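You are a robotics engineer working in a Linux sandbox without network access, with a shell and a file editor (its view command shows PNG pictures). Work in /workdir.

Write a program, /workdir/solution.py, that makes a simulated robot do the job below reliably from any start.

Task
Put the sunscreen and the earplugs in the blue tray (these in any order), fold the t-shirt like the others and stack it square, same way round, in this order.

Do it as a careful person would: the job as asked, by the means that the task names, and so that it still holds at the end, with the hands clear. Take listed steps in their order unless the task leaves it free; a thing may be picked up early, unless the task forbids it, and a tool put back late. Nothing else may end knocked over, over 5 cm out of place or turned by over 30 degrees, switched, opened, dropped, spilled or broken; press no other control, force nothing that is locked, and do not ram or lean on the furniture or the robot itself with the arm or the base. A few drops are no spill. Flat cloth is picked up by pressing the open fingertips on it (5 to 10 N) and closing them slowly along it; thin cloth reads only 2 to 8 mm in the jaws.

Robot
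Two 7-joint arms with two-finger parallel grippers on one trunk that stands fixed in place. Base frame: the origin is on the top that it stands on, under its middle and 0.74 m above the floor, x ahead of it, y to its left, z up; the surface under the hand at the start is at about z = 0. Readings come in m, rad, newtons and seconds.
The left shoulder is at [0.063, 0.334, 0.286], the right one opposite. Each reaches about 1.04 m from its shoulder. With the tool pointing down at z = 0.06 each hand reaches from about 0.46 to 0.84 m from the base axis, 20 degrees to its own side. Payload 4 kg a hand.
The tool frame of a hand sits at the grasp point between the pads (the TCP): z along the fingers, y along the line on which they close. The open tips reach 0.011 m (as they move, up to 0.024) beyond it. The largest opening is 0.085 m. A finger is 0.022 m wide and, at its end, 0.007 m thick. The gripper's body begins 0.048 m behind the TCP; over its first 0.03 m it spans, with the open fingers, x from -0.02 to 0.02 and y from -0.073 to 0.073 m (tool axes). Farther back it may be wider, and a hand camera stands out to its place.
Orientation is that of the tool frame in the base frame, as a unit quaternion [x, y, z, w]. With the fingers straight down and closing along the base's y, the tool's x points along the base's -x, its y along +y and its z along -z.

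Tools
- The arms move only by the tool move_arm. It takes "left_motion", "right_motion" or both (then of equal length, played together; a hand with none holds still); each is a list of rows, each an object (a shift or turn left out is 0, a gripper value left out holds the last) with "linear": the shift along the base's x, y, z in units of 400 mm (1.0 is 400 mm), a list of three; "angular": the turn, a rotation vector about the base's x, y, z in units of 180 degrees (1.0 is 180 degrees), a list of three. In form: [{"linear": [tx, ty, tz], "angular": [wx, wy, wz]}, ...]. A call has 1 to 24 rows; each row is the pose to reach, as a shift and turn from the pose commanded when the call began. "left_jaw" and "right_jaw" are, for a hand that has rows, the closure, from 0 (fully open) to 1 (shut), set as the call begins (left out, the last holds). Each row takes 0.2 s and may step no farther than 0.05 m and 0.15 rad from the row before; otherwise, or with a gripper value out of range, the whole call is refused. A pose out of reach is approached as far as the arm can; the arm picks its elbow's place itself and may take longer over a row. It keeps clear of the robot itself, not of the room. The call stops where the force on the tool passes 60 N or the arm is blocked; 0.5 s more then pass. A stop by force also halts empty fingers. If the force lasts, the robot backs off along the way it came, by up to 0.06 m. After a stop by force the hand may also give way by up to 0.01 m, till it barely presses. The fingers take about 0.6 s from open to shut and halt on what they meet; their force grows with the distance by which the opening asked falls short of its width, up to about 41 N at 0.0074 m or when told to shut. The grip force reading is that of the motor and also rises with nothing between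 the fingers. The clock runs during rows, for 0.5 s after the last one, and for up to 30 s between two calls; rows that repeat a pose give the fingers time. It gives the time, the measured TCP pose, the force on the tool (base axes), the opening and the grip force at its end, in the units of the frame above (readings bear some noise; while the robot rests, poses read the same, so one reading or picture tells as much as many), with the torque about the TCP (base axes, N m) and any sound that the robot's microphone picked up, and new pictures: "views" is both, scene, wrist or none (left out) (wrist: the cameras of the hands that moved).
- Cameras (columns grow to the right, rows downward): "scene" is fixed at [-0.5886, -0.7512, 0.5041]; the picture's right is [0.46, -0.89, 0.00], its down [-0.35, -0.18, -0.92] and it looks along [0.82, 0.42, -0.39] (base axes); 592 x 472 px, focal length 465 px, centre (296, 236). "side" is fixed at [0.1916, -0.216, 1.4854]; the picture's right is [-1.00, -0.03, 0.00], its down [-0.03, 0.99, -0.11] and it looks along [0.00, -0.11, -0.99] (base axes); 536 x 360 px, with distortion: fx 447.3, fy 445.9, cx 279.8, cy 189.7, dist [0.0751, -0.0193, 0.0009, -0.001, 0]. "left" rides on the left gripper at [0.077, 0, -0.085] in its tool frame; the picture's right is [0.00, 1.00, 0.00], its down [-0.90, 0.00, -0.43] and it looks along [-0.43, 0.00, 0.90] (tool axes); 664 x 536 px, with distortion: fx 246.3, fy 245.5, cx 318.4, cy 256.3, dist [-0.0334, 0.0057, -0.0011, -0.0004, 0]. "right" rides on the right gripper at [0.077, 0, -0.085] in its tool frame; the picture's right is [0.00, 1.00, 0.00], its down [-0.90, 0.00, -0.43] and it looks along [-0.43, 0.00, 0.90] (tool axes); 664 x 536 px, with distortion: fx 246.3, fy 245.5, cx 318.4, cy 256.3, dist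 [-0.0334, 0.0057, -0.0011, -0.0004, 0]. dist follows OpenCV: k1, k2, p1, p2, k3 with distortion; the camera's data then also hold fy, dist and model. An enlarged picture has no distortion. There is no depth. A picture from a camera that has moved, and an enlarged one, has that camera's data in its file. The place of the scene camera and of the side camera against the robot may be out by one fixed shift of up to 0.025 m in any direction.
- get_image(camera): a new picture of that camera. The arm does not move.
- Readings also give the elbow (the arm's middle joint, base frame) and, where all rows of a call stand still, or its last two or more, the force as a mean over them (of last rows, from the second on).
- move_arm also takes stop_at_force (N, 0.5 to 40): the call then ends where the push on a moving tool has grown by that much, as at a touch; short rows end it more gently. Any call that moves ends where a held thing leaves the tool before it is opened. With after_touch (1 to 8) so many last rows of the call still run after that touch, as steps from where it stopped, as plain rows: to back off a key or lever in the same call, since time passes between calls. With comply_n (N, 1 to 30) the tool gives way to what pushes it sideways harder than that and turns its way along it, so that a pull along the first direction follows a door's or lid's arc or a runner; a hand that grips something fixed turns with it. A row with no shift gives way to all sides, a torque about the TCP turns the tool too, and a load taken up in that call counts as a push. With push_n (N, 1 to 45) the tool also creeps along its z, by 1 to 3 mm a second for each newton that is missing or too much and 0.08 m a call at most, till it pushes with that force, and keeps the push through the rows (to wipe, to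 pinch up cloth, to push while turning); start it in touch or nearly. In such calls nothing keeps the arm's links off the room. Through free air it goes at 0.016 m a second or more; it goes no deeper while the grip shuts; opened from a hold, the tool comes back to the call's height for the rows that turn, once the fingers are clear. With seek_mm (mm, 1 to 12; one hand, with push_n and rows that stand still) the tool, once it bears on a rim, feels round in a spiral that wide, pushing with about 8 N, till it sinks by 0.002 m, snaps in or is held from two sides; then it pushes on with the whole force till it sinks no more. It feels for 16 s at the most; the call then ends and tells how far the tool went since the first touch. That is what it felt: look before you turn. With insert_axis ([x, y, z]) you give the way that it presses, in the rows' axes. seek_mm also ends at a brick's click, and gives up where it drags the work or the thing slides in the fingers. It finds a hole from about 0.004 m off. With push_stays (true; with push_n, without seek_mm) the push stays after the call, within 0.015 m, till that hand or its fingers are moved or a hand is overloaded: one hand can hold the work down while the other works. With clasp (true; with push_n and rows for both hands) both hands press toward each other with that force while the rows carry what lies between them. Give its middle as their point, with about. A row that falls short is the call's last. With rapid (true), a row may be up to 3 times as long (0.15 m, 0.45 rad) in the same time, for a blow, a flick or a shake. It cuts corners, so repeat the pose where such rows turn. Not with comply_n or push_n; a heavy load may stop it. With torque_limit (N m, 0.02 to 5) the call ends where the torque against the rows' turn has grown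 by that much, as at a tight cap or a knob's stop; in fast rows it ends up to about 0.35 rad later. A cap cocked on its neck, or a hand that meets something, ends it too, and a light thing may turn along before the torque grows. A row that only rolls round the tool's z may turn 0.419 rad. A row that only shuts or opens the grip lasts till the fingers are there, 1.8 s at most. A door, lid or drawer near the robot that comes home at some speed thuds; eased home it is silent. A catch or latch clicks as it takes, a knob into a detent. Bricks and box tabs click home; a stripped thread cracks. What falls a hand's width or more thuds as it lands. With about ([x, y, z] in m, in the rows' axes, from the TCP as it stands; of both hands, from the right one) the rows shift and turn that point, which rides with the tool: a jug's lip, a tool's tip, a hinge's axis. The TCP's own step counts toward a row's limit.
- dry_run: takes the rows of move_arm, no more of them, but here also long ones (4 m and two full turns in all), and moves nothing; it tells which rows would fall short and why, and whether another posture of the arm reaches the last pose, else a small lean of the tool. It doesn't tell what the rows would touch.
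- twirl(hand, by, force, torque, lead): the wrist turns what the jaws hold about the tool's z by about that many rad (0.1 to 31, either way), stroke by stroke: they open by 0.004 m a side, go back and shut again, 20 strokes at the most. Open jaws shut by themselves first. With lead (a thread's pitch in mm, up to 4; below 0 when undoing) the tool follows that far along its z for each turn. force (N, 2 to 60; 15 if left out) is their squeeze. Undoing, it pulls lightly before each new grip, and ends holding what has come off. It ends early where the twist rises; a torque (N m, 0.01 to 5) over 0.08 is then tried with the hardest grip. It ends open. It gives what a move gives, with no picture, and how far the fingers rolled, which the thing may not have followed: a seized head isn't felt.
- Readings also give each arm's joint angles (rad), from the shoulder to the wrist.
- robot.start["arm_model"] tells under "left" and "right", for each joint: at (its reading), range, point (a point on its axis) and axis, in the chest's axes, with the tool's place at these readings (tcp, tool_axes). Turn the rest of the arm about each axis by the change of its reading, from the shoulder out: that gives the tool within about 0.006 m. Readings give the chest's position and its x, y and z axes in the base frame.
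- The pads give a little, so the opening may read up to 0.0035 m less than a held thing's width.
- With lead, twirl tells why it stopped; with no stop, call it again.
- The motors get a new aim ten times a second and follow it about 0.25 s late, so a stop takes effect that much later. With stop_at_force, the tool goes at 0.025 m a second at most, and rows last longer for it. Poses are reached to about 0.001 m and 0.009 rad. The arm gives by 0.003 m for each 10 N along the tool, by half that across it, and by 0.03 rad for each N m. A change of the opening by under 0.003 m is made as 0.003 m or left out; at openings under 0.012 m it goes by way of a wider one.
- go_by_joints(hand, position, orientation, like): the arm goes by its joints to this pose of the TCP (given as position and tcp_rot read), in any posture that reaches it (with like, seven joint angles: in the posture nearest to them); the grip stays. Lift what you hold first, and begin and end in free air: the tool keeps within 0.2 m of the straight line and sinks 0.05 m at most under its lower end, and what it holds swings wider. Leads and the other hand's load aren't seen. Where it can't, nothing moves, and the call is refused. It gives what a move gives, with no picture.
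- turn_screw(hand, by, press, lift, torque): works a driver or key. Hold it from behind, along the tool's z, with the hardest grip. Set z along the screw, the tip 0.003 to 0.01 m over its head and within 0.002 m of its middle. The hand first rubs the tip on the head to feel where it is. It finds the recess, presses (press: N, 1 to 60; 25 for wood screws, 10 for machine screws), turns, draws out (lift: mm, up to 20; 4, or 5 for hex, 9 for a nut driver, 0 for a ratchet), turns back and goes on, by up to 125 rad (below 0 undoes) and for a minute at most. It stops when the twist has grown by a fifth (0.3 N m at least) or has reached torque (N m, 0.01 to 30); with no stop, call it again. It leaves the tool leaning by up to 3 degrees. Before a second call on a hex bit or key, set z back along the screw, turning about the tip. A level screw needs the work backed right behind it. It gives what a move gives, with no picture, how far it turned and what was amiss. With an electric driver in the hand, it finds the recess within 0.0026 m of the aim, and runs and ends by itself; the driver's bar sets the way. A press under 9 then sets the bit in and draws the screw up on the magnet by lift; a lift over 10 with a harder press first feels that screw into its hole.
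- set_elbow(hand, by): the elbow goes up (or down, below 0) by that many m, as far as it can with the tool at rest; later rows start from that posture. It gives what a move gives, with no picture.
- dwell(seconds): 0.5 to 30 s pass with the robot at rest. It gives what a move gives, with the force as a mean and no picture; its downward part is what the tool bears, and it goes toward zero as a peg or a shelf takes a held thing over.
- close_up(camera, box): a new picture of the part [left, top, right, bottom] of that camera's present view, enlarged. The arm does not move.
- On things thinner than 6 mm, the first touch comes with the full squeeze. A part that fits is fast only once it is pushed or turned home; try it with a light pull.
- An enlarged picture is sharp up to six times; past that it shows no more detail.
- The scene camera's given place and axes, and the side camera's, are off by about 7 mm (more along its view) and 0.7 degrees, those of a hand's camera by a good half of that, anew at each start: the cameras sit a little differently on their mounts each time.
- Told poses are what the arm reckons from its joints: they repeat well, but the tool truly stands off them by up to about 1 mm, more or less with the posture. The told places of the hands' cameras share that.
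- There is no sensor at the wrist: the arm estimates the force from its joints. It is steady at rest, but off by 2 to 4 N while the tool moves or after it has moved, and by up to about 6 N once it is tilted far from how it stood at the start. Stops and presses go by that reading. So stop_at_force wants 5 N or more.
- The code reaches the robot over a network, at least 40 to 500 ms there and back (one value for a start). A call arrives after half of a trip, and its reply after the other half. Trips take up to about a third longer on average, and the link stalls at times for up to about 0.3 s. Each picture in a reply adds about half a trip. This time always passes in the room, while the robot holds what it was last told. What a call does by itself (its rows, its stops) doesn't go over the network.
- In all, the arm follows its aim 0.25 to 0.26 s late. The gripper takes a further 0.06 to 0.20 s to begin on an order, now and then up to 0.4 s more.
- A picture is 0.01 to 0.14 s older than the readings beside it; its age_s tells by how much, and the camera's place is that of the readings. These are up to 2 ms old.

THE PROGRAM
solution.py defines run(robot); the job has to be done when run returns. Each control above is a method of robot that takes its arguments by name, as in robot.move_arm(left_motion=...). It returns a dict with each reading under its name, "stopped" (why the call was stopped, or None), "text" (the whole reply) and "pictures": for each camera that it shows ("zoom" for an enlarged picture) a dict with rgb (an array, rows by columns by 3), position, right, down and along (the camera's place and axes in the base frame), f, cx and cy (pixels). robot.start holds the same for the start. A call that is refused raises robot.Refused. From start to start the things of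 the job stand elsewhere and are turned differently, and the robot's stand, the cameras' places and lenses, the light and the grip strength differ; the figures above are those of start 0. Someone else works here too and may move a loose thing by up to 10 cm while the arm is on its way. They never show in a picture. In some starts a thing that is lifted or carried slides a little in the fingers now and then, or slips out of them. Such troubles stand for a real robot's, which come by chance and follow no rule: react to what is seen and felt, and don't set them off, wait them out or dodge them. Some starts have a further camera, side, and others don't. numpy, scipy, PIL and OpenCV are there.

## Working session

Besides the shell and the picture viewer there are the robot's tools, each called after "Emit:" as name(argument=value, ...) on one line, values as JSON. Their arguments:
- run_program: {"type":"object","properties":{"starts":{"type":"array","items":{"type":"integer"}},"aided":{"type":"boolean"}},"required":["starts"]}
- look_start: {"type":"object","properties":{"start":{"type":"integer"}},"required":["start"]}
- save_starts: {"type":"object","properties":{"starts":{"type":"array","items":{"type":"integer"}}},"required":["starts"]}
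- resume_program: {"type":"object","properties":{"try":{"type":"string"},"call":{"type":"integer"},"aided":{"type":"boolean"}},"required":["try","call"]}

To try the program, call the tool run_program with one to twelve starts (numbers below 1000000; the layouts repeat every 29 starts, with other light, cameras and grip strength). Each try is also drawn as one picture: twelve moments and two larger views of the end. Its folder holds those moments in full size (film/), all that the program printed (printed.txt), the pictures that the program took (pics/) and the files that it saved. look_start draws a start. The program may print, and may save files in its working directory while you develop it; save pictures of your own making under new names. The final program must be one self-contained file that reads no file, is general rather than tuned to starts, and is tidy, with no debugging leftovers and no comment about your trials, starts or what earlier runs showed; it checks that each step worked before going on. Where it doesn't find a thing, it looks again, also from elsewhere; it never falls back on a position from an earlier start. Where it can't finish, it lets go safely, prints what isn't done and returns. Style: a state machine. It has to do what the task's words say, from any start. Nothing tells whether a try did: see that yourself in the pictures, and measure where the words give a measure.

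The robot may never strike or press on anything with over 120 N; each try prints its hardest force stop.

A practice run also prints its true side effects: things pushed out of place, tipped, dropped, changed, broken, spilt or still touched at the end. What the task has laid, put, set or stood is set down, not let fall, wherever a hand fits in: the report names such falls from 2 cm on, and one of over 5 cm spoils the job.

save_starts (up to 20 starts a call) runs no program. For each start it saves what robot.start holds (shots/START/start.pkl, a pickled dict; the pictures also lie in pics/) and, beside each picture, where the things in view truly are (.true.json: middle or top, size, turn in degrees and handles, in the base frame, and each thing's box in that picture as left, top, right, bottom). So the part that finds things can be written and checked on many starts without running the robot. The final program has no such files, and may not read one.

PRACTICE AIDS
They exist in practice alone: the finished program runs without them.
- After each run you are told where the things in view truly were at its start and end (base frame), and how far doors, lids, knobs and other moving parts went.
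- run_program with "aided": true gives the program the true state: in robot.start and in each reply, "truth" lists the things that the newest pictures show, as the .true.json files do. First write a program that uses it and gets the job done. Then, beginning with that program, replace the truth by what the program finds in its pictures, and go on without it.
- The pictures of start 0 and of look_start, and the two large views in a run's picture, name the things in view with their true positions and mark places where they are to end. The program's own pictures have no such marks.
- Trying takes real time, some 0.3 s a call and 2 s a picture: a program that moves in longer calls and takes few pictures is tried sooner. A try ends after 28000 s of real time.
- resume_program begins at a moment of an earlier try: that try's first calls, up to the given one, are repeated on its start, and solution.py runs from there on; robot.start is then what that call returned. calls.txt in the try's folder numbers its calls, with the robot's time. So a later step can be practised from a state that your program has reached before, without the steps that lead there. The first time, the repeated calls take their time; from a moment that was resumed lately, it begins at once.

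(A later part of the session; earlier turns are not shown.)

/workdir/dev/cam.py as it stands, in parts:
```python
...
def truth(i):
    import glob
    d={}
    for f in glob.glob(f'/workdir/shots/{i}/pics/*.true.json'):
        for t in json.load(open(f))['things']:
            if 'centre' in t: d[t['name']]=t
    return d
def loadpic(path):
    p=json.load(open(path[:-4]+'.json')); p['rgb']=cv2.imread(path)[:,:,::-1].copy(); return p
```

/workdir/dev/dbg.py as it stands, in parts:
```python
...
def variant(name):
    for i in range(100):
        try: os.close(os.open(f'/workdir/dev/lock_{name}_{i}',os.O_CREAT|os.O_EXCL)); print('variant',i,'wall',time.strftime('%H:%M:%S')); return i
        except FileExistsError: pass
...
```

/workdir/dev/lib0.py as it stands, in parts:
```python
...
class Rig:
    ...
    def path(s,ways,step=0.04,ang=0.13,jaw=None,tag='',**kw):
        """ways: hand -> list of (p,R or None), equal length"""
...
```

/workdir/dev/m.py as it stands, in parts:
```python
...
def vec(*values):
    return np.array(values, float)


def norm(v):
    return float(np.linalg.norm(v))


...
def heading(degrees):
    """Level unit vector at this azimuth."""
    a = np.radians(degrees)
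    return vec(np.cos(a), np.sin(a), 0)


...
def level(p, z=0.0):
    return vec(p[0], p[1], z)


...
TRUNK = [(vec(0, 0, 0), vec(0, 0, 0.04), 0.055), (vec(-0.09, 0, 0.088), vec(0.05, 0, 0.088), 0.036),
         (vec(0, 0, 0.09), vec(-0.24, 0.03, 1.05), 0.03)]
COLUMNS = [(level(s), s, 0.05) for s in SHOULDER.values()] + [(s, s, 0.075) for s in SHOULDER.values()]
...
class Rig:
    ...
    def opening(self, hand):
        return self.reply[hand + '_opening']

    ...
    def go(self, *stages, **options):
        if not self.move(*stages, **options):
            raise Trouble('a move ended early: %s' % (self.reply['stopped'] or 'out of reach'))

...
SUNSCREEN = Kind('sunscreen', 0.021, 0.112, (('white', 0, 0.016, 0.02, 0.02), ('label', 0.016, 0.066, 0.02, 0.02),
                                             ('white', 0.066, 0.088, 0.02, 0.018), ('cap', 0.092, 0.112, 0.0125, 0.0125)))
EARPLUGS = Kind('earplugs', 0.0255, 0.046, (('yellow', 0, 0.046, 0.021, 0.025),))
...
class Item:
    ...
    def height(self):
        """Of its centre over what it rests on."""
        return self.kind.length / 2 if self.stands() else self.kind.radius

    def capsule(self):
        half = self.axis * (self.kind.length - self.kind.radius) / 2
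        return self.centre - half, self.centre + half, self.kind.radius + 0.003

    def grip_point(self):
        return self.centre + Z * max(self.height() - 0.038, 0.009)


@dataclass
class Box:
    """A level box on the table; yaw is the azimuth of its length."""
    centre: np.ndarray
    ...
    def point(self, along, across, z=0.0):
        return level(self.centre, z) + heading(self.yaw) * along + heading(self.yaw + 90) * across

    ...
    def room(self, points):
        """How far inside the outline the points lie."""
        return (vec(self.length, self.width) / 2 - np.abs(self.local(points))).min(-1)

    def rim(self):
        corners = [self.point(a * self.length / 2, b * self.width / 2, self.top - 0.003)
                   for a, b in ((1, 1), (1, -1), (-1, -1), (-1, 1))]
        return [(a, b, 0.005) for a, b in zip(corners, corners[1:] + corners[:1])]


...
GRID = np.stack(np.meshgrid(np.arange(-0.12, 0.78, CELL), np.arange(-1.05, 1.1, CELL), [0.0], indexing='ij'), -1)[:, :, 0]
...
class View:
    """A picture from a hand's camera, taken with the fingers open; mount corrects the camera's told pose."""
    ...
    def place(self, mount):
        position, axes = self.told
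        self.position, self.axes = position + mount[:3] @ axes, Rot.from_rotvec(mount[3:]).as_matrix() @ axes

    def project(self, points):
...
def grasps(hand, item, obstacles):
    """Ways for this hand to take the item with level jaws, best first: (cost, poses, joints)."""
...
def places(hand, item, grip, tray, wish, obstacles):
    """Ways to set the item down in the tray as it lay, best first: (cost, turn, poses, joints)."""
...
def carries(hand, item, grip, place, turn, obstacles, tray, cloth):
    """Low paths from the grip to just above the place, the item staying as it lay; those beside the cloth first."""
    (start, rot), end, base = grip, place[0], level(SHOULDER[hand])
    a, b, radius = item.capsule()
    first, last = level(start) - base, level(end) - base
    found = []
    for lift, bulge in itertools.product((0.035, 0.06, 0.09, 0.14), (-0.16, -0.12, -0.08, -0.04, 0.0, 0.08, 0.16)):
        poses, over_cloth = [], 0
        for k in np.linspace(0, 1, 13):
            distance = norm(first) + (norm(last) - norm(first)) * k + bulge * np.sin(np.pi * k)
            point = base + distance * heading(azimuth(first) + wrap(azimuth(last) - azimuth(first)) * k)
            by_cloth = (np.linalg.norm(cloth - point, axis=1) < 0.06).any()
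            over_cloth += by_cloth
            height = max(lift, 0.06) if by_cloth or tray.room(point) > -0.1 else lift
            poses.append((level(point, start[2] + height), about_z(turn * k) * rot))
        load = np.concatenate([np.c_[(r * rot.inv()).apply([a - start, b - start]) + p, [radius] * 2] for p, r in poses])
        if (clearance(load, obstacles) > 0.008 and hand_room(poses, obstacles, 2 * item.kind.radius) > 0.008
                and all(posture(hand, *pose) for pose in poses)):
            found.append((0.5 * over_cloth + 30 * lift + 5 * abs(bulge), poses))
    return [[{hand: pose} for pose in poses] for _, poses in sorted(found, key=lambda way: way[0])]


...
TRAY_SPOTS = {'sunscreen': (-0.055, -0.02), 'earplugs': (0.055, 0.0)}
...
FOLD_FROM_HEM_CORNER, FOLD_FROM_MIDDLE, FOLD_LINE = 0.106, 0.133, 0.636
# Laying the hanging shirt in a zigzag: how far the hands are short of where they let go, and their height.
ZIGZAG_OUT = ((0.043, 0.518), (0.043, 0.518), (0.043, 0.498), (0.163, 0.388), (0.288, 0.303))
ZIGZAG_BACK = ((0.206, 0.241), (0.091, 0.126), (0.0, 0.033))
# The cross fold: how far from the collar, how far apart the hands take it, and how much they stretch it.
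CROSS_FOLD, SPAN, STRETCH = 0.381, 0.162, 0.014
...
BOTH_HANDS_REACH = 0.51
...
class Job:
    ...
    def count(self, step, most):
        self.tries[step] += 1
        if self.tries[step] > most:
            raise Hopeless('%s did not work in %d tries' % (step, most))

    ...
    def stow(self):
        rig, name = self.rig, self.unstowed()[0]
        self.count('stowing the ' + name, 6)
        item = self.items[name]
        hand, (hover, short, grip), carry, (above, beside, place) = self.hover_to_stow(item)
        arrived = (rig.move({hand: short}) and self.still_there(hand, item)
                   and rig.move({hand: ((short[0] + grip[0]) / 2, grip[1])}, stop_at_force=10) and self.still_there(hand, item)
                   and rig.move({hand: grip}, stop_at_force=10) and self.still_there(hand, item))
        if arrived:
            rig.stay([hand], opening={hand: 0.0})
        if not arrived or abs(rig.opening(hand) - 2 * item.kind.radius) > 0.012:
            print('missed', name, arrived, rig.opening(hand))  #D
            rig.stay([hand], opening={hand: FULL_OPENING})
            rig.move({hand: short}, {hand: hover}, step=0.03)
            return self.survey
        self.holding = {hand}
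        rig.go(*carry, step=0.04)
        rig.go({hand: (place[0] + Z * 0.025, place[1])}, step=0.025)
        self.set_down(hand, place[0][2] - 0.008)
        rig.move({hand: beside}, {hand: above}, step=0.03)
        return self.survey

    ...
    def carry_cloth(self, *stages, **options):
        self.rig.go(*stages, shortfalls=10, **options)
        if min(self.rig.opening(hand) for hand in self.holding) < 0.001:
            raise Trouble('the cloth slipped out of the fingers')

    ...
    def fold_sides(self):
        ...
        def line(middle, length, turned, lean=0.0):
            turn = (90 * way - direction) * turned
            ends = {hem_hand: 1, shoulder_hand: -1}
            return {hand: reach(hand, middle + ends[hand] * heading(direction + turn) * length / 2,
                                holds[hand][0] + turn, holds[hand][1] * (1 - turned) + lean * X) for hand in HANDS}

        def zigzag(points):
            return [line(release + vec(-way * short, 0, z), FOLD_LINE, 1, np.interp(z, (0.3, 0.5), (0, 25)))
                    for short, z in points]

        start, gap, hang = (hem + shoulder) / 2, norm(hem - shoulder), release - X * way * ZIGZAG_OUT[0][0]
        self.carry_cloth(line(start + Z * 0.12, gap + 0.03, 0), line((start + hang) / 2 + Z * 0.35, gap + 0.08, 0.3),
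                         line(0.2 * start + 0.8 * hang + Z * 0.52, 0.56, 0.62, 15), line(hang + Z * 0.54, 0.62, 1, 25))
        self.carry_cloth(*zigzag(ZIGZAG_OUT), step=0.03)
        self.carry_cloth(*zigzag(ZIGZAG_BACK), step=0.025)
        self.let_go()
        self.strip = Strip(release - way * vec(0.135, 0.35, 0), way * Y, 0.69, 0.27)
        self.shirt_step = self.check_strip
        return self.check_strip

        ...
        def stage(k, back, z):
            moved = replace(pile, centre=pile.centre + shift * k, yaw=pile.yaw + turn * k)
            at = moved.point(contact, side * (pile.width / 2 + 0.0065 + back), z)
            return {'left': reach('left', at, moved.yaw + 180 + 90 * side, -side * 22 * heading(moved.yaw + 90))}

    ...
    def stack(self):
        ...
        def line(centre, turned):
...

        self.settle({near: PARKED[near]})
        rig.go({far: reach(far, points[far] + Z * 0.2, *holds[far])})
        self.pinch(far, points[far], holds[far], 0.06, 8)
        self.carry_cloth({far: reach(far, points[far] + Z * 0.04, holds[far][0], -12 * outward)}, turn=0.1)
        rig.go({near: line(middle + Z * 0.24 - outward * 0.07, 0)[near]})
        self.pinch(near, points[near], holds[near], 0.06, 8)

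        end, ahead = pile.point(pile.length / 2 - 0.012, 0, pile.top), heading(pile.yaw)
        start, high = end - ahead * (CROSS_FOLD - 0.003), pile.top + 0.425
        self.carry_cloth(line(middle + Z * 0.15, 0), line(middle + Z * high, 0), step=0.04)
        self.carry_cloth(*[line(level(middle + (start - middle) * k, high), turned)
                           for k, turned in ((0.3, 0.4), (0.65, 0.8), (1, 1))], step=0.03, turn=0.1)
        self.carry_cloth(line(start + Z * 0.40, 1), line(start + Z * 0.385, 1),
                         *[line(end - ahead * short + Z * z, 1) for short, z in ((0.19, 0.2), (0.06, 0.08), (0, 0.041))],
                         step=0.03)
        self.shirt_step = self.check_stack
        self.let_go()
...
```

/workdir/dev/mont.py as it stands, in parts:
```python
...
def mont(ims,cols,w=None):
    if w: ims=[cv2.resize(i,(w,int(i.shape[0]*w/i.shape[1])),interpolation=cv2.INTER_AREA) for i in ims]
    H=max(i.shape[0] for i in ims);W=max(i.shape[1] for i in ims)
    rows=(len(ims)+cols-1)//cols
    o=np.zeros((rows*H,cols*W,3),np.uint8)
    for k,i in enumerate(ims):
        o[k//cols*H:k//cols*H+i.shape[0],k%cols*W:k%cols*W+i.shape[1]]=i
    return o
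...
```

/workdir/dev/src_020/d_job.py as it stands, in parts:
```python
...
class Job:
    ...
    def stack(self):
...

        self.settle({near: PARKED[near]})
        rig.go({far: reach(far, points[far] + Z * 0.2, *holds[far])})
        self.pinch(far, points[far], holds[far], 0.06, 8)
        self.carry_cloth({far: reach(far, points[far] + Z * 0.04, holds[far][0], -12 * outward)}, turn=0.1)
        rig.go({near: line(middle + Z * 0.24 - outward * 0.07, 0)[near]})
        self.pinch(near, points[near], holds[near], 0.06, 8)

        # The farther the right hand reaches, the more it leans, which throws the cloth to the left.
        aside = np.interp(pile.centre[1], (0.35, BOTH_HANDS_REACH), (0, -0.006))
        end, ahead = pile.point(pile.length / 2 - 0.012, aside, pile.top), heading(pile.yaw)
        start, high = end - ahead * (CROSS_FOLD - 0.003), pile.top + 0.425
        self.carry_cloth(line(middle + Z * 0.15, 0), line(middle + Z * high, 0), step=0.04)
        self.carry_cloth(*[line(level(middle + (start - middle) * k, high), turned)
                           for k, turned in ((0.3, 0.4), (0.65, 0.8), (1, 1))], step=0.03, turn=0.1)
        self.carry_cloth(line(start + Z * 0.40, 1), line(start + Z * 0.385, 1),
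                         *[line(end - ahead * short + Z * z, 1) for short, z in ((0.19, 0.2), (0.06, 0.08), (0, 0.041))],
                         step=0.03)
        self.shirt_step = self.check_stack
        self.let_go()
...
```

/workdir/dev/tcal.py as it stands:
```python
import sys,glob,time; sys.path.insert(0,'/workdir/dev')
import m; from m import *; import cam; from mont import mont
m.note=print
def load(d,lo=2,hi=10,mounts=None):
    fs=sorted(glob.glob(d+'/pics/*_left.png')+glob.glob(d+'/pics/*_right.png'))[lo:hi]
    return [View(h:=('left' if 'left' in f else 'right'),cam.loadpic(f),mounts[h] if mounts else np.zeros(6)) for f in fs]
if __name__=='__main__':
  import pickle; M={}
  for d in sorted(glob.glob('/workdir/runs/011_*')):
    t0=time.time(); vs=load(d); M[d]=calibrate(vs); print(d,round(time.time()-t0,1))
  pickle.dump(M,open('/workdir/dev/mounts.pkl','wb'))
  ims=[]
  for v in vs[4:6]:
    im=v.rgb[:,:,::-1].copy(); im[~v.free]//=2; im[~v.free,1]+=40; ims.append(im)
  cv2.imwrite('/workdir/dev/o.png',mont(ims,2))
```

View /workdir/runs/021_start634/film.png

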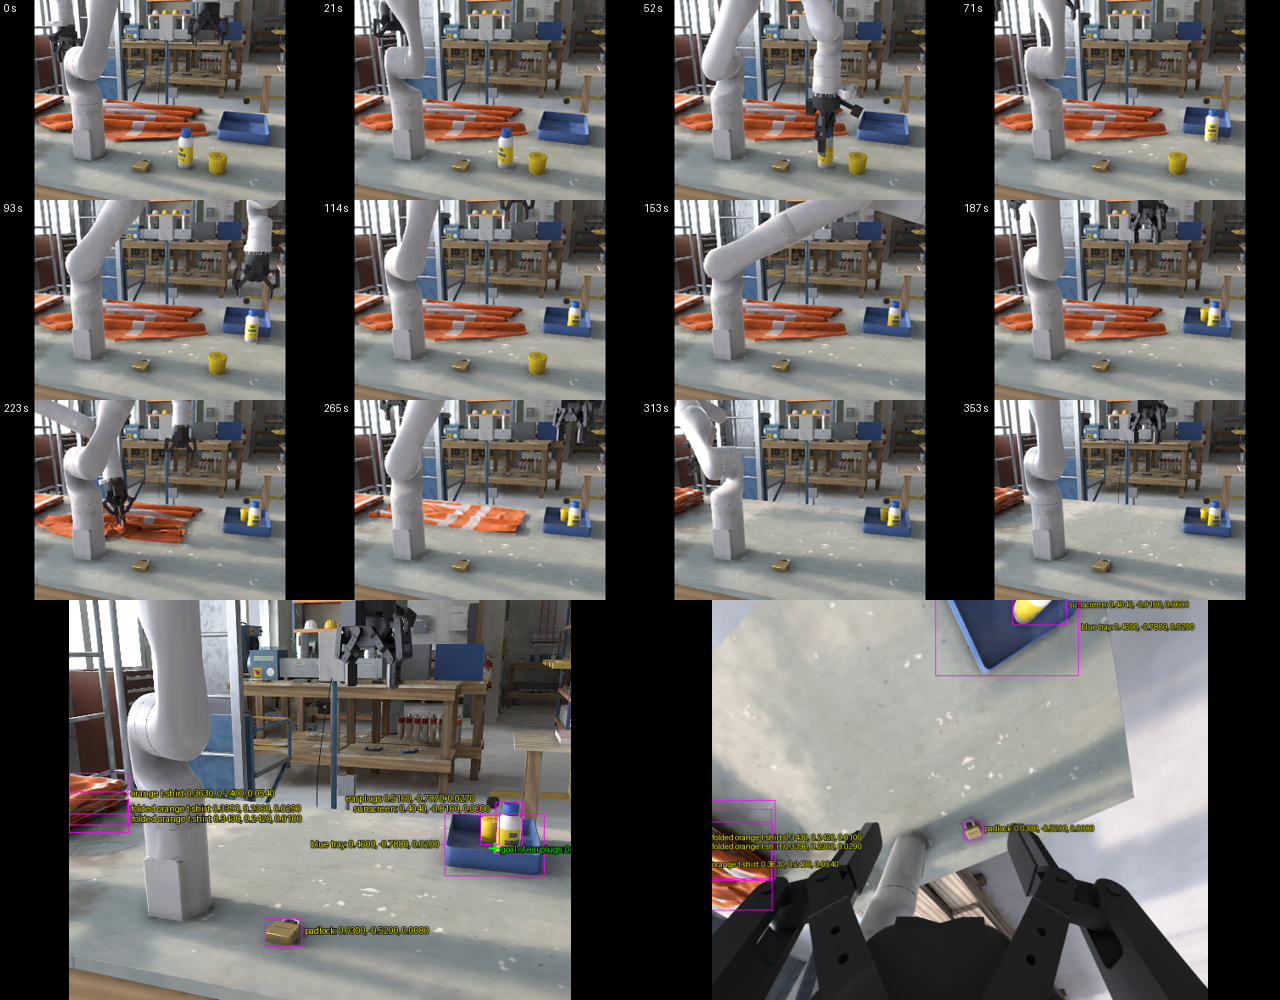

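```bash
cd /workdir/dev && for f in /workdir/runs/0{20,21}_*/log.txt; do echo -n "$(echo $f | cut -d/ -f4) "; grep "force on the tool changed" $f | grep -oP "[lr] \[[^\]]*\] F\[[^\]]*\] o[2-6]\d\.\d g[34]\d" | sed -E 's/^(.) \[[^,]*,[^,]*, ([0-9.]*)\] F.*\] (o[0-9.]*).*/\1 \2 \3/' | tr '\n' ';'; echo; done; python tz.py 021; python st.py 021 4 0.0012
```

```text
020_start581 r 0.08 o41.5;r 0.037 o50.4;
020_start584 
020_start585 r 0.089 o41.6;
020_start587 
020_start588 r 0.079 o41.3;r 0.037 o49.6;
020_start589 r 0.08 o41.6;r 0.037 o50.0;
020_start591 r 0.078 o41.9;r 0.036 o50.0;
020_start593 
020_start595 r 0.079 o42.0;r 0.037 o50.0;
020_start601 r 0.036 o50.0;
020_start602 r 0.081 o41.6;r 0.036 o50.2;
020_start605 r 0.078 o41.5;r 0.04 o49.6;
021_start609 r 0.078 o41.6;r 0.035 o49.9;
021_start610 r 0.078 o41.5;r 0.037 o50.5;
021_start611 
021_start612 r 0.078 o41.6;r 0.036 o50.4;
021_start613 r 0.079 o41.5;r 0.036 o50.0;
021_start616 
021_start622 r 0.078 o41.6;r 0.035 o50.4;
021_start624 r 0.079 o42.1;r 0.036 o49.9;
021_start625 
021_start626 r 0.079 o42.1;r 0.036 o49.9;
021_start634 r 0.113 o28.1;r 0.113 o28.1;r 0.078 o41.7;r 0.04 o50.0;
021_start635 r 0.078 o41.6;r 0.036 o50.5;
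021
A                s610  shL  155 z 45 shR -124 z 50 | fold  140 -126 x 178 166 | neck -174    9 | top 77 open 0.30 r8.4 l8.4
A                s611  shL  159 z 32 shR -136 z 46 | fold  138 -133 x 177 158 | neck -164   18 | top 88 open 0.30 r7.5 l7.5
A                s612  shL  158 z 40 shR -142 z 50 | fold  139 -126 x 174 170 | neck -175   -2 | top 77 open 0.31 r7.2 l8.0
A                s613  shL  161 z 37 shR -139 z 39 | fold  130 -139 x 170 155 | neck -180    5 | top 81 open 0.31 r7.5 l7.5
A                s622  shL  140 z 39 shR -145 z 45 | fold  149 -111 x 179 169 | neck -171   -8 | top 81 open 0.29 r7.2 l6.0
A                s624  shL  162 z 31 shR -153 z 32 | fold  134 -119 x 186 176 | neck -169    5 | top 83 open 0.31 r8.1 l7.5
B                s609  shL  146 z 45 shR -144 z 45 | fold  134 -129 x 179 181 | neck -168  -14 | top 78 open 0.29 l7.7 r6.7
B                s616  shL  154 z 40 shR -143 z 50 | fold  139 -124 x 172 182 | neck -163  -12 | top 83 open 0.29 l7.7 r8.1
B                s625  shL  133 z 44 shR -158 z 31 | fold  132 -141 x 177 182 | neck -172   -1 | top 78 open 0.31 l6.6 r6.3
B                s626  shL  132 z 55 shR -154 z 32 | fold  133 -118 x 171 184 | neck -161  -25 | top 81 open 0.29 l6.9 r6.4
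B                s634  shL  144 z 43 shR -149 z 44 | fold  136 -130 x 168 177 | neck -169    1 | top 83 open 0.29 l6.5 r8.0
B                s635  shL  157 z 30 shR -137 z 51 | fold  127 -136 x 182 172 | neck -168  -10 | top 82 open 0.30 l7.6 r6.7
```

View /workdir/dev/o.png

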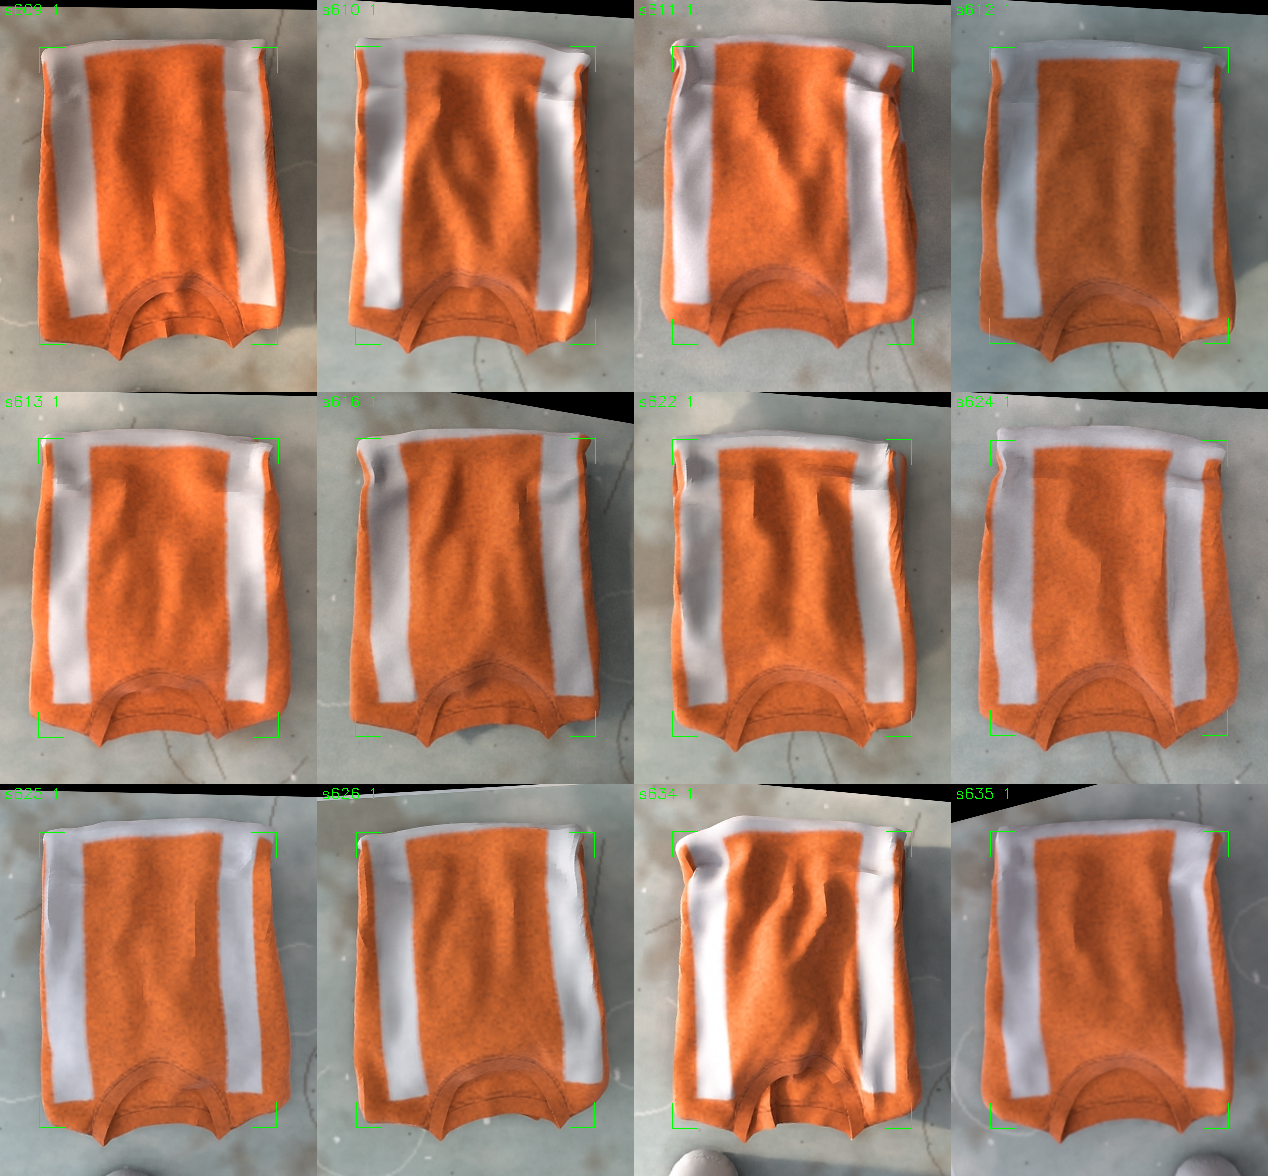

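```bash
cd /workdir/dev && cat sp.py; grep -n "pile Box\|STATE fetch_pile\|STATE stack" /workdir/runs/021_start626/log.txt | cut -c1-250; ls /workdir/runs/021_start626/pics | grep png | tr '\n' ' ' | cut -c1-1500; python - <<'E'
import pickle
D=pickle.load(open('/workdir/runs/021_start626/stack1.pkl','rb'))
T=D['truth']; T=T.get('things',T) if isinstance(T,dict) else T
for t in T: print({k:v for k,v in t.items() if k!='box'})
print(D['pile'])
E
```

```text
import sys,glob,pickle,re; sys.path.insert(0,'/workdir/dev')
import m; from m import *; from mont import mont; import cam
from tcal import load
m.note=lambda *a: None
# usage: sp.py run cols res [starts] : strips in their own frame
run,cols,res=sys.argv[1],int(sys.argv[2]),float(sys.argv[3]); ims=[]
for d in sorted(glob.glob(f'/workdir/runs/{run}_start*')):
    s=re.findall(r'start(\d+)',d)[0]
    if len(sys.argv)>4 and s not in sys.argv[4:]: continue
    log=open(d+'/log.txt').read()
    if 'STATE check_strip' not in log: continue
    g=re.search(r'calibrate .*\] (\[.*\])',log); guess=np.array(eval(g.group(1)))
    mounts=dict(zip(HANDS,(guess*np.tile([0.004]*3+[0.007]*3,2)).reshape(2,6)))
    part=log[log.index('STATE check_strip'):]
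    l=re.search(r'\| l (\[[^\]]*\]).*\| r (\[[^\]]*\])',part); P={h:vec(*eval(l.group(i+1))) for i,h in enumerate(HANDS)}
    b=re.search(r'strip Box\(centre=array\((\[[^\]]*\])\), yaw=([-\d.]+), length=([\d.]+).*edges ([-\d.]+) ([-\d.]+) tips (.*)',part)
    box=Box(vec(*eval(b.group(1))),float(b.group(2)),float(b.group(3)),0,0); tips=eval(b.group(6)) or [-0.345,0]
    vs=[]
    for h in HANDS:
        c=[(norm(vec(*p['position'])-P[h]-vec(0.077,0,0.085)),i,p) for i,p in enumerate(cam.loadpic(f) for f in sorted(glob.glob(d+f'/pics/*_{h}.png')))]
        c=[x for x in c if x[0]<min(y[0] for y in c)+0.002]
        vs.append(View(h,c[0][2],mounts[h]))
    a=np.arange(0.74,-0.03,-res); bb=np.arange(0.19,-0.19,-res)
    sl,of=float(b.group(4)),float(b.group(5)); box=Box(box.point(tips[0],of+sl*tips[0]),box.yaw+np.degrees(sl),0,0,0); Q=box.point(a[:,None,None],bb[None,:,None],0.005)
    st=np.array([v.steepness(Q) for v in vs]); I=np.array([cv2.remap(v.rgb[:,:,::-1].copy(),v.project(Q),None,cv2.INTER_LINEAR) for v in vs])
    im=np.ascontiguousarray(np.take_along_axis(I,st.argmax(0)[None,:,:,None],0)[0])
    for sb in (1,-1): x=int((0.19-sb*0.143)/res); im[::4,x]=(0,255,0)
    im[int((0.74-0.38)/res),::4]=(0,255,0)
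    t=open(d+'/printed.txt').read(); sp=re.findall(r"'tag': '([^']*)'",t)
    cv2.putText(im,f's{s} {sp[0] if sp else ""}',(4,14),0,0.5,(0,255,0),1); ims.append(im)
cv2.imwrite('/workdir/dev/o.png',mont(ims,cols))
111:      STATE fetch_pile
115:      pile Box(centre=array([0.45340073, 0.32341242, 0.        ]), yaw=-3.5763397216796875, length=0.3539383370876312, width=0.2849478979110718, top=np.float64(0.036))
116:      STATE stack
000_left.png 000_right.png 000_scene.png 000_side.png 006_left.png 007_right.png 009_left.png 010_right.png 013_left.png 014_right.png 016_left.png 017_right.png 025_right.png 027_right.png 030_right.png 044_left.png 045_right.png 048_left.png 049_right.png 051_left.png 052_right.png 055_left.png 056_right.png 064_right.png 066_right.png 069_right.png 081_left.png 082_right.png 085_left.png 086_right.png 088_left.png 089_right.png 091_left.png 092_right.png 097_left.png 098_right.png 100_left.png 101_right.png 127_left.png 128_right.png 130_left.png 133_left.png 135_left.png 139_left.png 140_right.png 170_left.png 172_left.png 174_left.png 175_zoom.png 177_left.png 182_left.png 183_right.png 185_left.png 186_right.png 188_left.png 189_right.png 191_left.png 192_right.png 
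{'name': 'sunscreen', 'centre': [0.384, -0.752, 0.06], 'size': [0.042, 0.042, 0.112], 'yaw': 124.0, 'tilt': 0, 'foot_top_z': [0.004, 0.116]}
{'name': 'blue tray', 'top': [0.44, -0.73, 0.004], 'size': [0.16, 0.21], 'yaw': 90.0}
{'name': 'earplugs', 'centre': [0.498, -0.729, 0.027], 'size': [0.051, 0.051, 0.046], 'yaw': -62.0, 'tilt': 0, 'foot_top_z': [0.004, 0.05]}
{'name': 'orange t-shirt', 'centre': [0.469, 0.321, 0.053], 'corners': [[0.295, 0.462, 0.055], [0.301, 0.176, 0.032], [0.629, 0.195, 0.063], [0.629, 0.446, 0.061]], 'top_z': 0.081, 'own_corners': [[0.352, 0.271, 0.043], [0.348, 0.388, 0.043], [0.374, 0.323, 0.056], [0.372, 0.354, 0.066]], 'lies_open': 0.29, 'neck': [0.289, 0.305, 0.041]}
{'name': 'folded orange t-shirt', 'centre': [0.451, 0.322, 0.029], 'size': [0.286, 0.372, 0.02], 'yaw': 87.0, 'tilt': 0, 'foot_top_z': [0.02, 0.039]}
{'name': 'folded orange t-shirt', 'centre': [0.456, 0.328, 0.01], 'size': [0.286, 0.372, 0.02], 'yaw': 85.0, 'tilt': 0, 'foot_top_z': [0.0, 0.02]}
(array([0.45340073, 0.32341242, 0.        ]), -3.5763397216796875, 0.3539383370876312, 0.2849478979110718, np.float64(0.036))
```

```bash
cd /workdir/dev && python - <<'E'
import sys,pickle,glob; sys.path.insert(0,'/workdir/dev')
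import m,cam; from m import *; from mont import mont
ims=[]
D=pickle.load(open('/workdir/runs/021_start626/stack1.pkl','rb')); p=Box(vec(0.451,0.322,0),-3,0.372,0.286,0.039); res=0.0008
for pic,z in ((cam.loadpic('/workdir/runs/021_start626/pics/135_left.png'),0.039),(D['pic'],0.042)):
    v=View('left',pic,D['mount'])
    a=np.arange(0.235,-0.235,-res); b=np.arange(0.19,-0.19,-res)
    P=p.point(a[:,None,None],b[None,:,None],z)
    im=cv2.remap(v.rgb[:,:,::-1].copy(),v.project(P),None,cv2.INTER_LINEAR)
    px=lambda al,ac:(int((0.19-ac)/res),int((0.235-al)/res))
    cv2.rectangle(im,px(0.186,0.143),px(-0.186,-0.143),(0,255,0),1); ims.append(im)
cv2.imwrite('o.png',mont(ims,2))
E
```

```text
(no output)
```

View /workdir/dev/o.png

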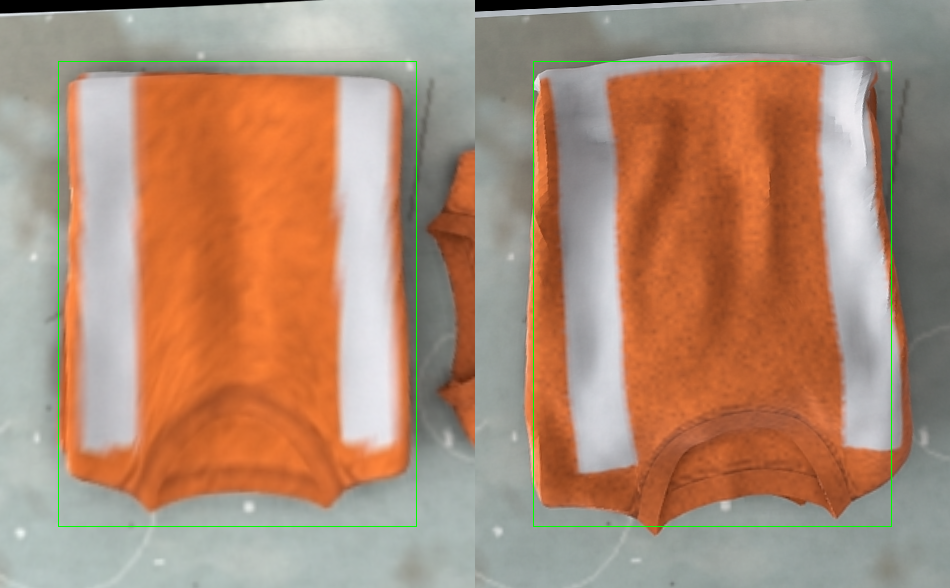

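```bash
cd /workdir/dev && cp -r src src_021 && python - <<'E'
def sub(p,*pairs):
    t=open(p).read()
    for a,b in pairs:
        assert t.count(a)==1,(p,a,t.count(a)); t=t.replace(a,b)
    open(p,'w').write(t)
sub('src/b_see.py',("""        return self.centre + Z * max(self.height() - 0.038, 0.009)
""","""        return self.centre + Z * max(self.height() - 0.038, 0.009)

    def slack(self):
        \"\"\"How far it can slide down in the fingers and still be held.\"\"\"
        return self.centre[2] + self.height() - self.grip_point()[2] + 0.02
"""))
sub('src/c_plan.py',
("itertools.product((0.035, 0.06, 0.09, 0.14), (-0.16","itertools.product((0.045, 0.06, 0.09, 0.14), (-0.16"),
("""            height = max(lift, 0.06) if by_cloth or tray.room(point) > -0.1 else lift
""","""            height = max(lift, 0.06 * by_cloth, (tray.top + item.slack()) * (tray.room(point) > -0.1))
"""),
("""        load = np.concatenate([np.c_[(r * rot.inv()).apply([a - start, b - start]) + p, [radius] * 2] for p, r in poses])
""","""        load = np.concatenate([np.c_[(r * rot.inv()).apply(ends) + p, [radius] * 4] for p, r in poses])
"""),
("""    first, last = level(start) - base, level(end) - base
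""","""    ends = [end - start - Z * slid for end in (a, b) for slid in (0, item.slack())]
    first, last = level(start) - base, level(goal) - base
"""),
("(start, rot), end, base = grip,","(start, rot), goal, base = grip,"))
sub('src/d_job.py',
("""        rig.go(*carry, step=0.04)
        rig.go({hand: (place[0] + Z * 0.025, place[1])}, step=0.025)
""","""        held, poses = rig.opening(hand), [stage[hand] for stage in carry]
        for k in range(0, len(poses), 4):
            # Jaws that have closed further hold the thing higher up, so it hangs lower.
            least = grip[0][2] + item.slack() + 0.035 if rig.opening(hand) < held - 0.003 else 0
            rig.go(*[{hand: (level(point, max(point[2], least)), rot)} for point, rot in poses[k:k + 4]], step=0.04)
        rig.go({hand: (place[0] + Z * item.slack(), place[1])}, step=0.025)
"""),
("""# Laying the hanging shirt in a zigzag: how far the hands are short of where they let go, and their height.
ZIGZAG_OUT = ((0.043, 0.518), (0.043, 0.518), (0.043, 0.498), (0.163, 0.388), (0.288, 0.303))
ZIGZAG_BACK = ((0.206, 0.241), (0.091, 0.126), (0.0, 0.033))
""","""# Laying the hanging shirt in a zigzag: how far short of where they let go the hands turn, at the hem and the shoulder.
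ZIGZAG = (0.275, 0.275)
"""),
("""        def zigzag(points):
            return [line(release + vec(-way * short, 0, z), FOLD_LINE, 1, np.interp(z, (0.3, 0.5), (0, 25)))
                    for short, z in points]

        start, gap, hang = (hem + shoulder) / 2, norm(hem - shoulder), release - X * way * ZIGZAG_OUT[0][0]
""","""        def zigzag(hand, w):
            stations = ((2 * w - 0.533, 0.518), (2 * w - 0.533, 0.518), (2 * w - 0.533, 0.498),
                        (1.5 * w - 0.269, 0.5 * w + 0.244), (w, w + 0.015),
                        (0.715 * w, 0.722 * w + 0.033), (0.316 * w, 0.323 * w + 0.033), (0, 0.033))
            return [line(release + vec(-way * short, 0, z), FOLD_LINE, 1, np.interp(z, (0.3, 0.5), (0, 25)))[hand]
                    for short, z in stations]

        laying = [{hem_hand: a, shoulder_hand: b} for a, b in zip(zigzag(hem_hand, ZIGZAG[0]), zigzag(shoulder_hand, ZIGZAG[1]))]
        start, gap, hang = (hem + shoulder) / 2, norm(hem - shoulder), release - X * way * 0.03
"""),
("""        self.carry_cloth(*zigzag(ZIGZAG_OUT), step=0.03)
        self.carry_cloth(*zigzag(ZIGZAG_BACK), step=0.025)
""","""        self.carry_cloth(*laying[:5], step=0.03)
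        self.carry_cloth(*laying[5:], step=0.025)
"""),
("""        end, ahead = pile.point(pile.length / 2 - 0.012, 0, pile.top), heading(pile.yaw)
""","""        # The farther the right hand reaches, the more it leans, which throws the cloth to the left.
        aside = np.interp(pile.centre[1], (0.35, BOTH_HANDS_REACH), (0, -0.005))
        end, ahead = pile.point(pile.length / 2 - 0.012, aside, pile.top), heading(pile.yaw)
"""))
E
cat > var.py <<'E'
import dbg
def choose(job,G):
    ty='A' if job.tray.centre[1]>-0.55 else 'B'
    i=dbg.variant(ty)%2
    V=[dict(FOLD_FROM_HEM_CORNER=0.109,FOLD_FROM_MIDDLE=0.130,ZIGZAG=(0.275,0.275)),dict(FOLD_FROM_HEM_CORNER=0.106,FOLD_FROM_MIDDLE=0.126,ZIGZAG=(0.286,0.266))][i]
    G.update(V); print({'tag':['even','taper'][i]})
    return i
E
rm -f lock_*; python build.py dev m.py a_base b_see c_plan d_job && python mock.py "dict(ZIGZAG=(0.286,0.266))" 0 1 2 7 16 25 && python mock.py "{}" 0 1 2 7 16 25; ls *.py | tr '\n' ' '
```

```text
0 -0.73 182/0 212/20 180/10 | S:lq6=1@33 S:rq4=6@28
1 -0.33 185/0 195/0 180/0 | S:lq6=7@35 S:arms=20@36 S:reach r=-1@35
2 -0.43 183/8 193/0 180/0 | S:lq6=7@35 S:arms=20@36 S:reach r=-1@35
7 -0.68 185/0 195/20 180/4 | S:lq6=6@33 S:rq4=8@28 S:reach r=-1@36
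16 -0.73 183/0 213/20 180/14 | S:lq6=-0@33 S:rq4=5@28
25 -0.78 185/0 223/20 180/30 | Z:lq6=7@17 S:lq6=-3@33 S:rq4=3@28 S:rq7=6@28 S:arms=28@28 S:wrap r=-1@28 S:reach l=-1@32
0 -0.73 182/0 212/20 180/10 | S:lq6=1@33 S:rq4=6@28
1 -0.33 185/0 195/0 180/0 | S:lq6=7@35 S:arms=20@36 S:reach r=-1@35
2 -0.43 183/8 193/0 180/0 | S:lq6=7@35 S:arms=20@36 S:reach r=-1@35
7 -0.68 185/0 195/20 180/4 | S:lq6=6@33 S:rq4=8@28 S:reach r=-1@36
16 -0.73 183/0 213/20 180/14 | S:lq6=-0@33 S:rq4=5@28
25 -0.78 185/0 223/20 180/30 | Z:lq6=7@17 S:lq6=-3@33 S:rq4=3@28 S:rq7=6@28 S:arms=28@28 S:wrap r=-1@28 S:reach l=-1@32
build.py cam.py dbg.py lib0.py m.py mk2.py mm.py mock.py mont.py sp.py st.py stats.py t1.py tb.py tc.py tcal.py tg.py tit.py tl.py tm.py top.py tq.py ts.py tsee.py tw.py tz.py v.py var.py vt.py vv.py 
```

```bash
cd /workdir/dev && cat tg.py; echo ----; cat cam.py | head -40
```

```text
from tcal import *
import pickle
m.note=lambda *a: None
M=pickle.load(open('/workdir/dev/mounts.pkl','rb'))
for d in sorted(M)[:6]:
    i=int(d.split('start')[1]); vs=load(d,mounts=M[d]); T=cam.truth(i%29)['orange t-shirt']
    p=find_pile(vs); s=find_shirt(vs,p)
    hr,hl=np.array(T['own_corners'][:2]); u=unit(level(hl-hr)); v=np.cross(u,Z); Hp=hr+u*0.097-v*0.017; Sp=np.array(T['neck'])-u*0.143+v*0.024
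    hem=s.inside_edge(s.corner+0.097*s.across,s.hemward,0.027); sh=s.inside_edge(s.collar-0.143*s.across,-s.hemward,0.026)
    f=lambda d:np.round(vec(d@u,d@v)*1000)
    print(i,f(hem-Hp),f(sh-Sp))
----
import numpy as np, cv2, json, pickle
def project(pic, P):
    P=np.asarray(P,float)
    d=P-np.asarray(pic['position'])
    z=d@np.asarray(pic['along']); zz=np.where(z>1e-3,z,1e-3)
    x=d@np.asarray(pic['right'])/zz; y=d@np.asarray(pic['down'])/zz
    r2=x*x+y*y
    ok=(z>1e-3)&(r2<4.0)
    if pic.get('dist') is not None:
        k1,k2,p1,p2,k3=pic['dist']
        g=1+k1*r2+k2*r2*r2+k3*r2**3
        x,y=x*g+2*p1*x*y+p2*(r2+2*x*x), y*g+p1*(r2+2*y*y)+2*p2*x*y
    u=pic['f']*x+pic['cx']; v=pic.get('fy',pic['f'])*y+pic['cy']
    return np.where(ok,u,-1e3),np.where(ok,v,-1e3)
def ortho(pic,x0,x1,y0,y1,res=0.001,z=0.0,grid=True):
    # rows: x from x1 (top) to x0 ; cols: y from y1 (left) to y0
    xs=np.arange(x1,x0,-res); ys=np.arange(y1,y0,-res)
    X,Y=np.meshgrid(xs,ys,indexing='ij')
    u,v=project(pic,np.stack([X,Y,np.full_like(X,z)],-1))
    im=cv2.remap(np.ascontiguousarray(pic['rgb'][:,:,::-1]),u.astype(np.float32),v.astype(np.float32),cv2.INTER_LINEAR)
    if grid: drawgrid(im,x0,x1,y0,y1,res)
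    return im
def drawgrid(im,x0,x1,y0,y1,res):
    for x in np.arange(np.ceil(x0*10)/10,x1,0.1):
        for y in np.arange(np.ceil(y0*10)/10,y1,0.1):
            cv2.drawMarker(im,(int(round((y1-y)/res)),int(round((x1-x)/res))),(0,255,0),cv2.MARKER_CROSS,7,1)
        cv2.putText(im,'%.1f'%x,(0,int((x1-x)/res)+4),0,0.4,(255,255,0),1)
    for y in np.arange(np.ceil(y0*10)/10,y1,0.1):
        cv2.putText(im,'%.1f'%y,(int((y1-y)/res)-12,12),0,0.4,(255,255,0),1)
def start(i): return pickle.load(open(f'/workdir/shots/{i}/start.pkl','rb'))
def truth(i):
    import glob
    d={}
    for f in glob.glob(f'/workdir/shots/{i}/pics/*.true.json'):
        for t in json.load(open(f))['things']:
            if 'centre' in t: d[t['name']]=t
    return d
def loadpic(path):
    p=json.load(open(path[:-4]+'.json')); p['rgb']=cv2.imread(path)[:,:,::-1].copy(); return p
```

```bash
cd /workdir/dev && cat > tcar.py <<'E'
import sys,time; sys.path.insert(0,'/workdir/dev')
import m,cam; from m import *
from builtins import print
m.note=lambda *a: None
from multiprocessing import Pool
def one(i):
    T=cam.truth(i); out=[]
    if 'sunscreen' not in T or 'earplugs' not in T: return f'{i} missing'
    sh=T['orange t-shirt']; ty=min((-0.33,-0.43,-0.68,-0.73,-0.78),key=lambda y:abs(y-(sh['centre'][1]-0.46)))
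    c=T.get('blue tray',{}).get('centre',[0.44,ty]); tray=Box(vec(c[0],c[1],0),0,0.22,0.17,0.04)
    oc=np.array(sh['own_corners']); n=np.array(sh['neck']); hull=cv2.convexHull(np.r_[oc,[n+[0,0.22,0],n-[0,0.22,0]]][:,:2].astype(np.float32))
    cloth=np.array([p for p in GRID[::10,::10].reshape(-1,3) if cv2.pointPolygonTest(hull,(float(p[0]),float(p[1])),False)>0])
    items={'sunscreen':Item(SUNSCREEN,vec(*T['sunscreen']['centre']),Z),'earplugs':Item(EARPLUGS,vec(*T['earplugs']['centre']),Z)}
    for name,item in list(items.items()):
        others=[o.capsule() for o in items.values() if o is not item]; done=False
        for hand in ('right','left'):
            ob=TRUNK+COLUMNS+others
            for gi,(_,grip,j) in enumerate(grasps(hand,item,ob+tray.rim())[:10]):
                spots=places(hand,item,grip[-1],tray,tray.point(*TRAY_SPOTS[name]),ob)
                for _,turn,place,_ in spots[:30:3]:
                    cs=carries(hand,item,grip[-1],place[-1],turn,ob,tray,cloth)
                    if cs:
                        z=[round((s[hand][0][2]-grip[-1][0][2])*100) for s in cs[0]]
                        out.append(f'{name[0]} {hand[0]} g{gi} n{len(cs)} '+','.join(map(str,z))); done=True
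                        items[name]=Item(item.kind,level(place[-1][0],item.centre[2]+0.004),Z); break
                if done: break
            if done: break
        if not done: out.append(name+' NONE')
    return f'{i} '+' | '.join(out)
if __name__=='__main__':
    with Pool(4) as p: print('\n'.join(p.map(one,range(29))))
E
time python tcar.py
```

```text
0 s r g0 n28 4,4,4,6,6,6,6,6,6,6,10,10,10 | e r g0 n6 4,4,4,4,4,7,7,7,7,7,7,7,7
1 s r g0 n25 4,4,6,6,6,4,10,10,10,10,10,10,10 | e r g0 n25 4,4,4,4,4,7,7,7,7,7,7,7,7
2 s r g0 n21 4,4,4,4,4,6,6,6,10,10,10,10,10 | e r g0 n27 4,4,4,4,4,7,7,7,7,7,7,7,7
3 s r g0 n28 6,6,6,6,6,10,10,10,10,10,10,10,10 | e r g0 n18 4,4,4,6,6,6,6,6,6,7,7,7,7
4 s r g0 n27 6,6,6,6,6,6,6,10,10,10,10,10,10 | e r g0 n28 4,4,4,4,4,4,7,7,7,7,7,7,7
5 s r g0 n23 4,4,4,6,6,6,6,6,10,10,10,10,10 | e r g0 n13 4,7,7,7,7,7,7,7,7,7,7,7,7
6 s r g0 n28 4,4,6,6,6,6,6,6,6,10,10,10,10 | e r g0 n26 4,4,4,6,6,6,6,6,6,7,7,7,7
7 s r g0 n26 4,6,6,6,6,6,6,6,6,6,10,10,10 | e r g0 n4 4,4,4,4,4,7,7,7,7,7,7,7,7
8 s r g0 n18 4,4,4,6,6,6,6,6,6,6,10,10,10 | e r g0 n8 4,4,4,4,7,7,7,7,7,7,7,7,7
9 s r g0 n28 4,6,6,6,6,6,6,6,6,6,10,10,10 | e r g0 n6 4,4,4,7,7,7,7,7,7,7,7,7,7
10 s r g0 n28 4,4,6,6,6,6,6,6,10,10,10,10,10 | e r g0 n23 4,4,4,4,7,7,7,7,7,7,7,7,7
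11 s r g0 n28 6,6,6,6,10,10,10,10,10,10,10,10,10 | e r g0 n7 4,4,4,4,7,7,7,7,7,7,7,7,7
12 s r g0 n26 4,6,6,6,6,4,10,10,10,10,10,10,10 | e r g0 n25 4,4,4,4,4,4,4,7,7,7,7,7,7
13 sunscreen NONE | e r g0 n28 4,4,4,4,4,4,4,4,7,7,7,7,7
14 s r g0 n26 4,4,4,6,6,6,6,6,6,10,10,10,10 | e r g0 n5 4,4,4,4,4,4,4,4,4,7,7,7,7
15 s r g0 n25 4,4,4,6,6,6,6,10,10,10,10,10,10 | e r g0 n26 4,4,4,4,4,4,4,4,7,7,7,7,7
16 s r g0 n28 4,4,6,6,6,6,6,6,6,6,10,10,10 | e r g0 n7 4,4,4,7,7,7,7,7,7,7,7,7,7
17 s r g0 n28 4,4,4,6,6,6,6,6,6,6,6,10,10 | e r g0 n7 4,4,4,4,7,7,7,7,7,7,7,7,7
18 s r g0 n28 4,6,6,6,6,6,10,10,10,10,10,10,10 | e r g0 n7 14,14,14,14,14,14,14,14,14,14,14,14,14
19 s r g0 n26 4,6,6,6,6,6,6,6,10,10,10,10,10 | e r g0 n7 4,4,4,4,4,4,4,6,6,6,7,7,7
20 s r g0 n28 4,4,4,6,6,4,4,10,10,10,10,10,10 | e r g0 n8 4,4,4,4,4,4,4,4,7,7,7,7,7
21 s r g0 n18 4,4,4,6,6,6,6,6,10,10,10,10,10 | e r g0 n23 9,9,9,9,9,9,9,9,9,9,9,9,9
22 s r g0 n26 6,6,6,6,6,6,6,10,10,10,10,10,10 | e r g0 n24 4,4,4,4,4,4,4,4,7,7,7,7,7
23 s r g0 n21 4,4,4,6,6,6,6,10,10,10,10,10,10 | e r g0 n17 7,7,7,7,7,7,7,7,7,7,7,7,7
24 s r g0 n26 4,6,6,6,6,6,10,10,10,10,10,10,10 | e r g0 n28 4,4,4,4,4,4,4,4,7,7,7,7,7
25 s r g0 n19 4,4,4,4,4,4,4,10,10,10,10,10,10 | e r g0 n9 4,4,4,4,4,4,7,7,7,7,7,7,7
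26 s r g0 n28 4,4,4,4,4,6,6,6,6,6,10,10,10 | e r g0 n4 4,4,4,4,7,7,7,7,7,7,7,7,7
27 s r g0 n25 4,6,6,6,4,4,10,10,10,10,10,10,10 | e r g0 n28 4,4,4,4,4,4,4,7,7,7,7,7,7
28 s r g0 n28 6,6,6,6,6,6,6,10,10,10,10,10,10 | e r g0 n27 4,4,4,4,4,4,4,4,7,7,7,7,7
real	0m44.819s
user	1m19.971s
sys	0m0.250s
```

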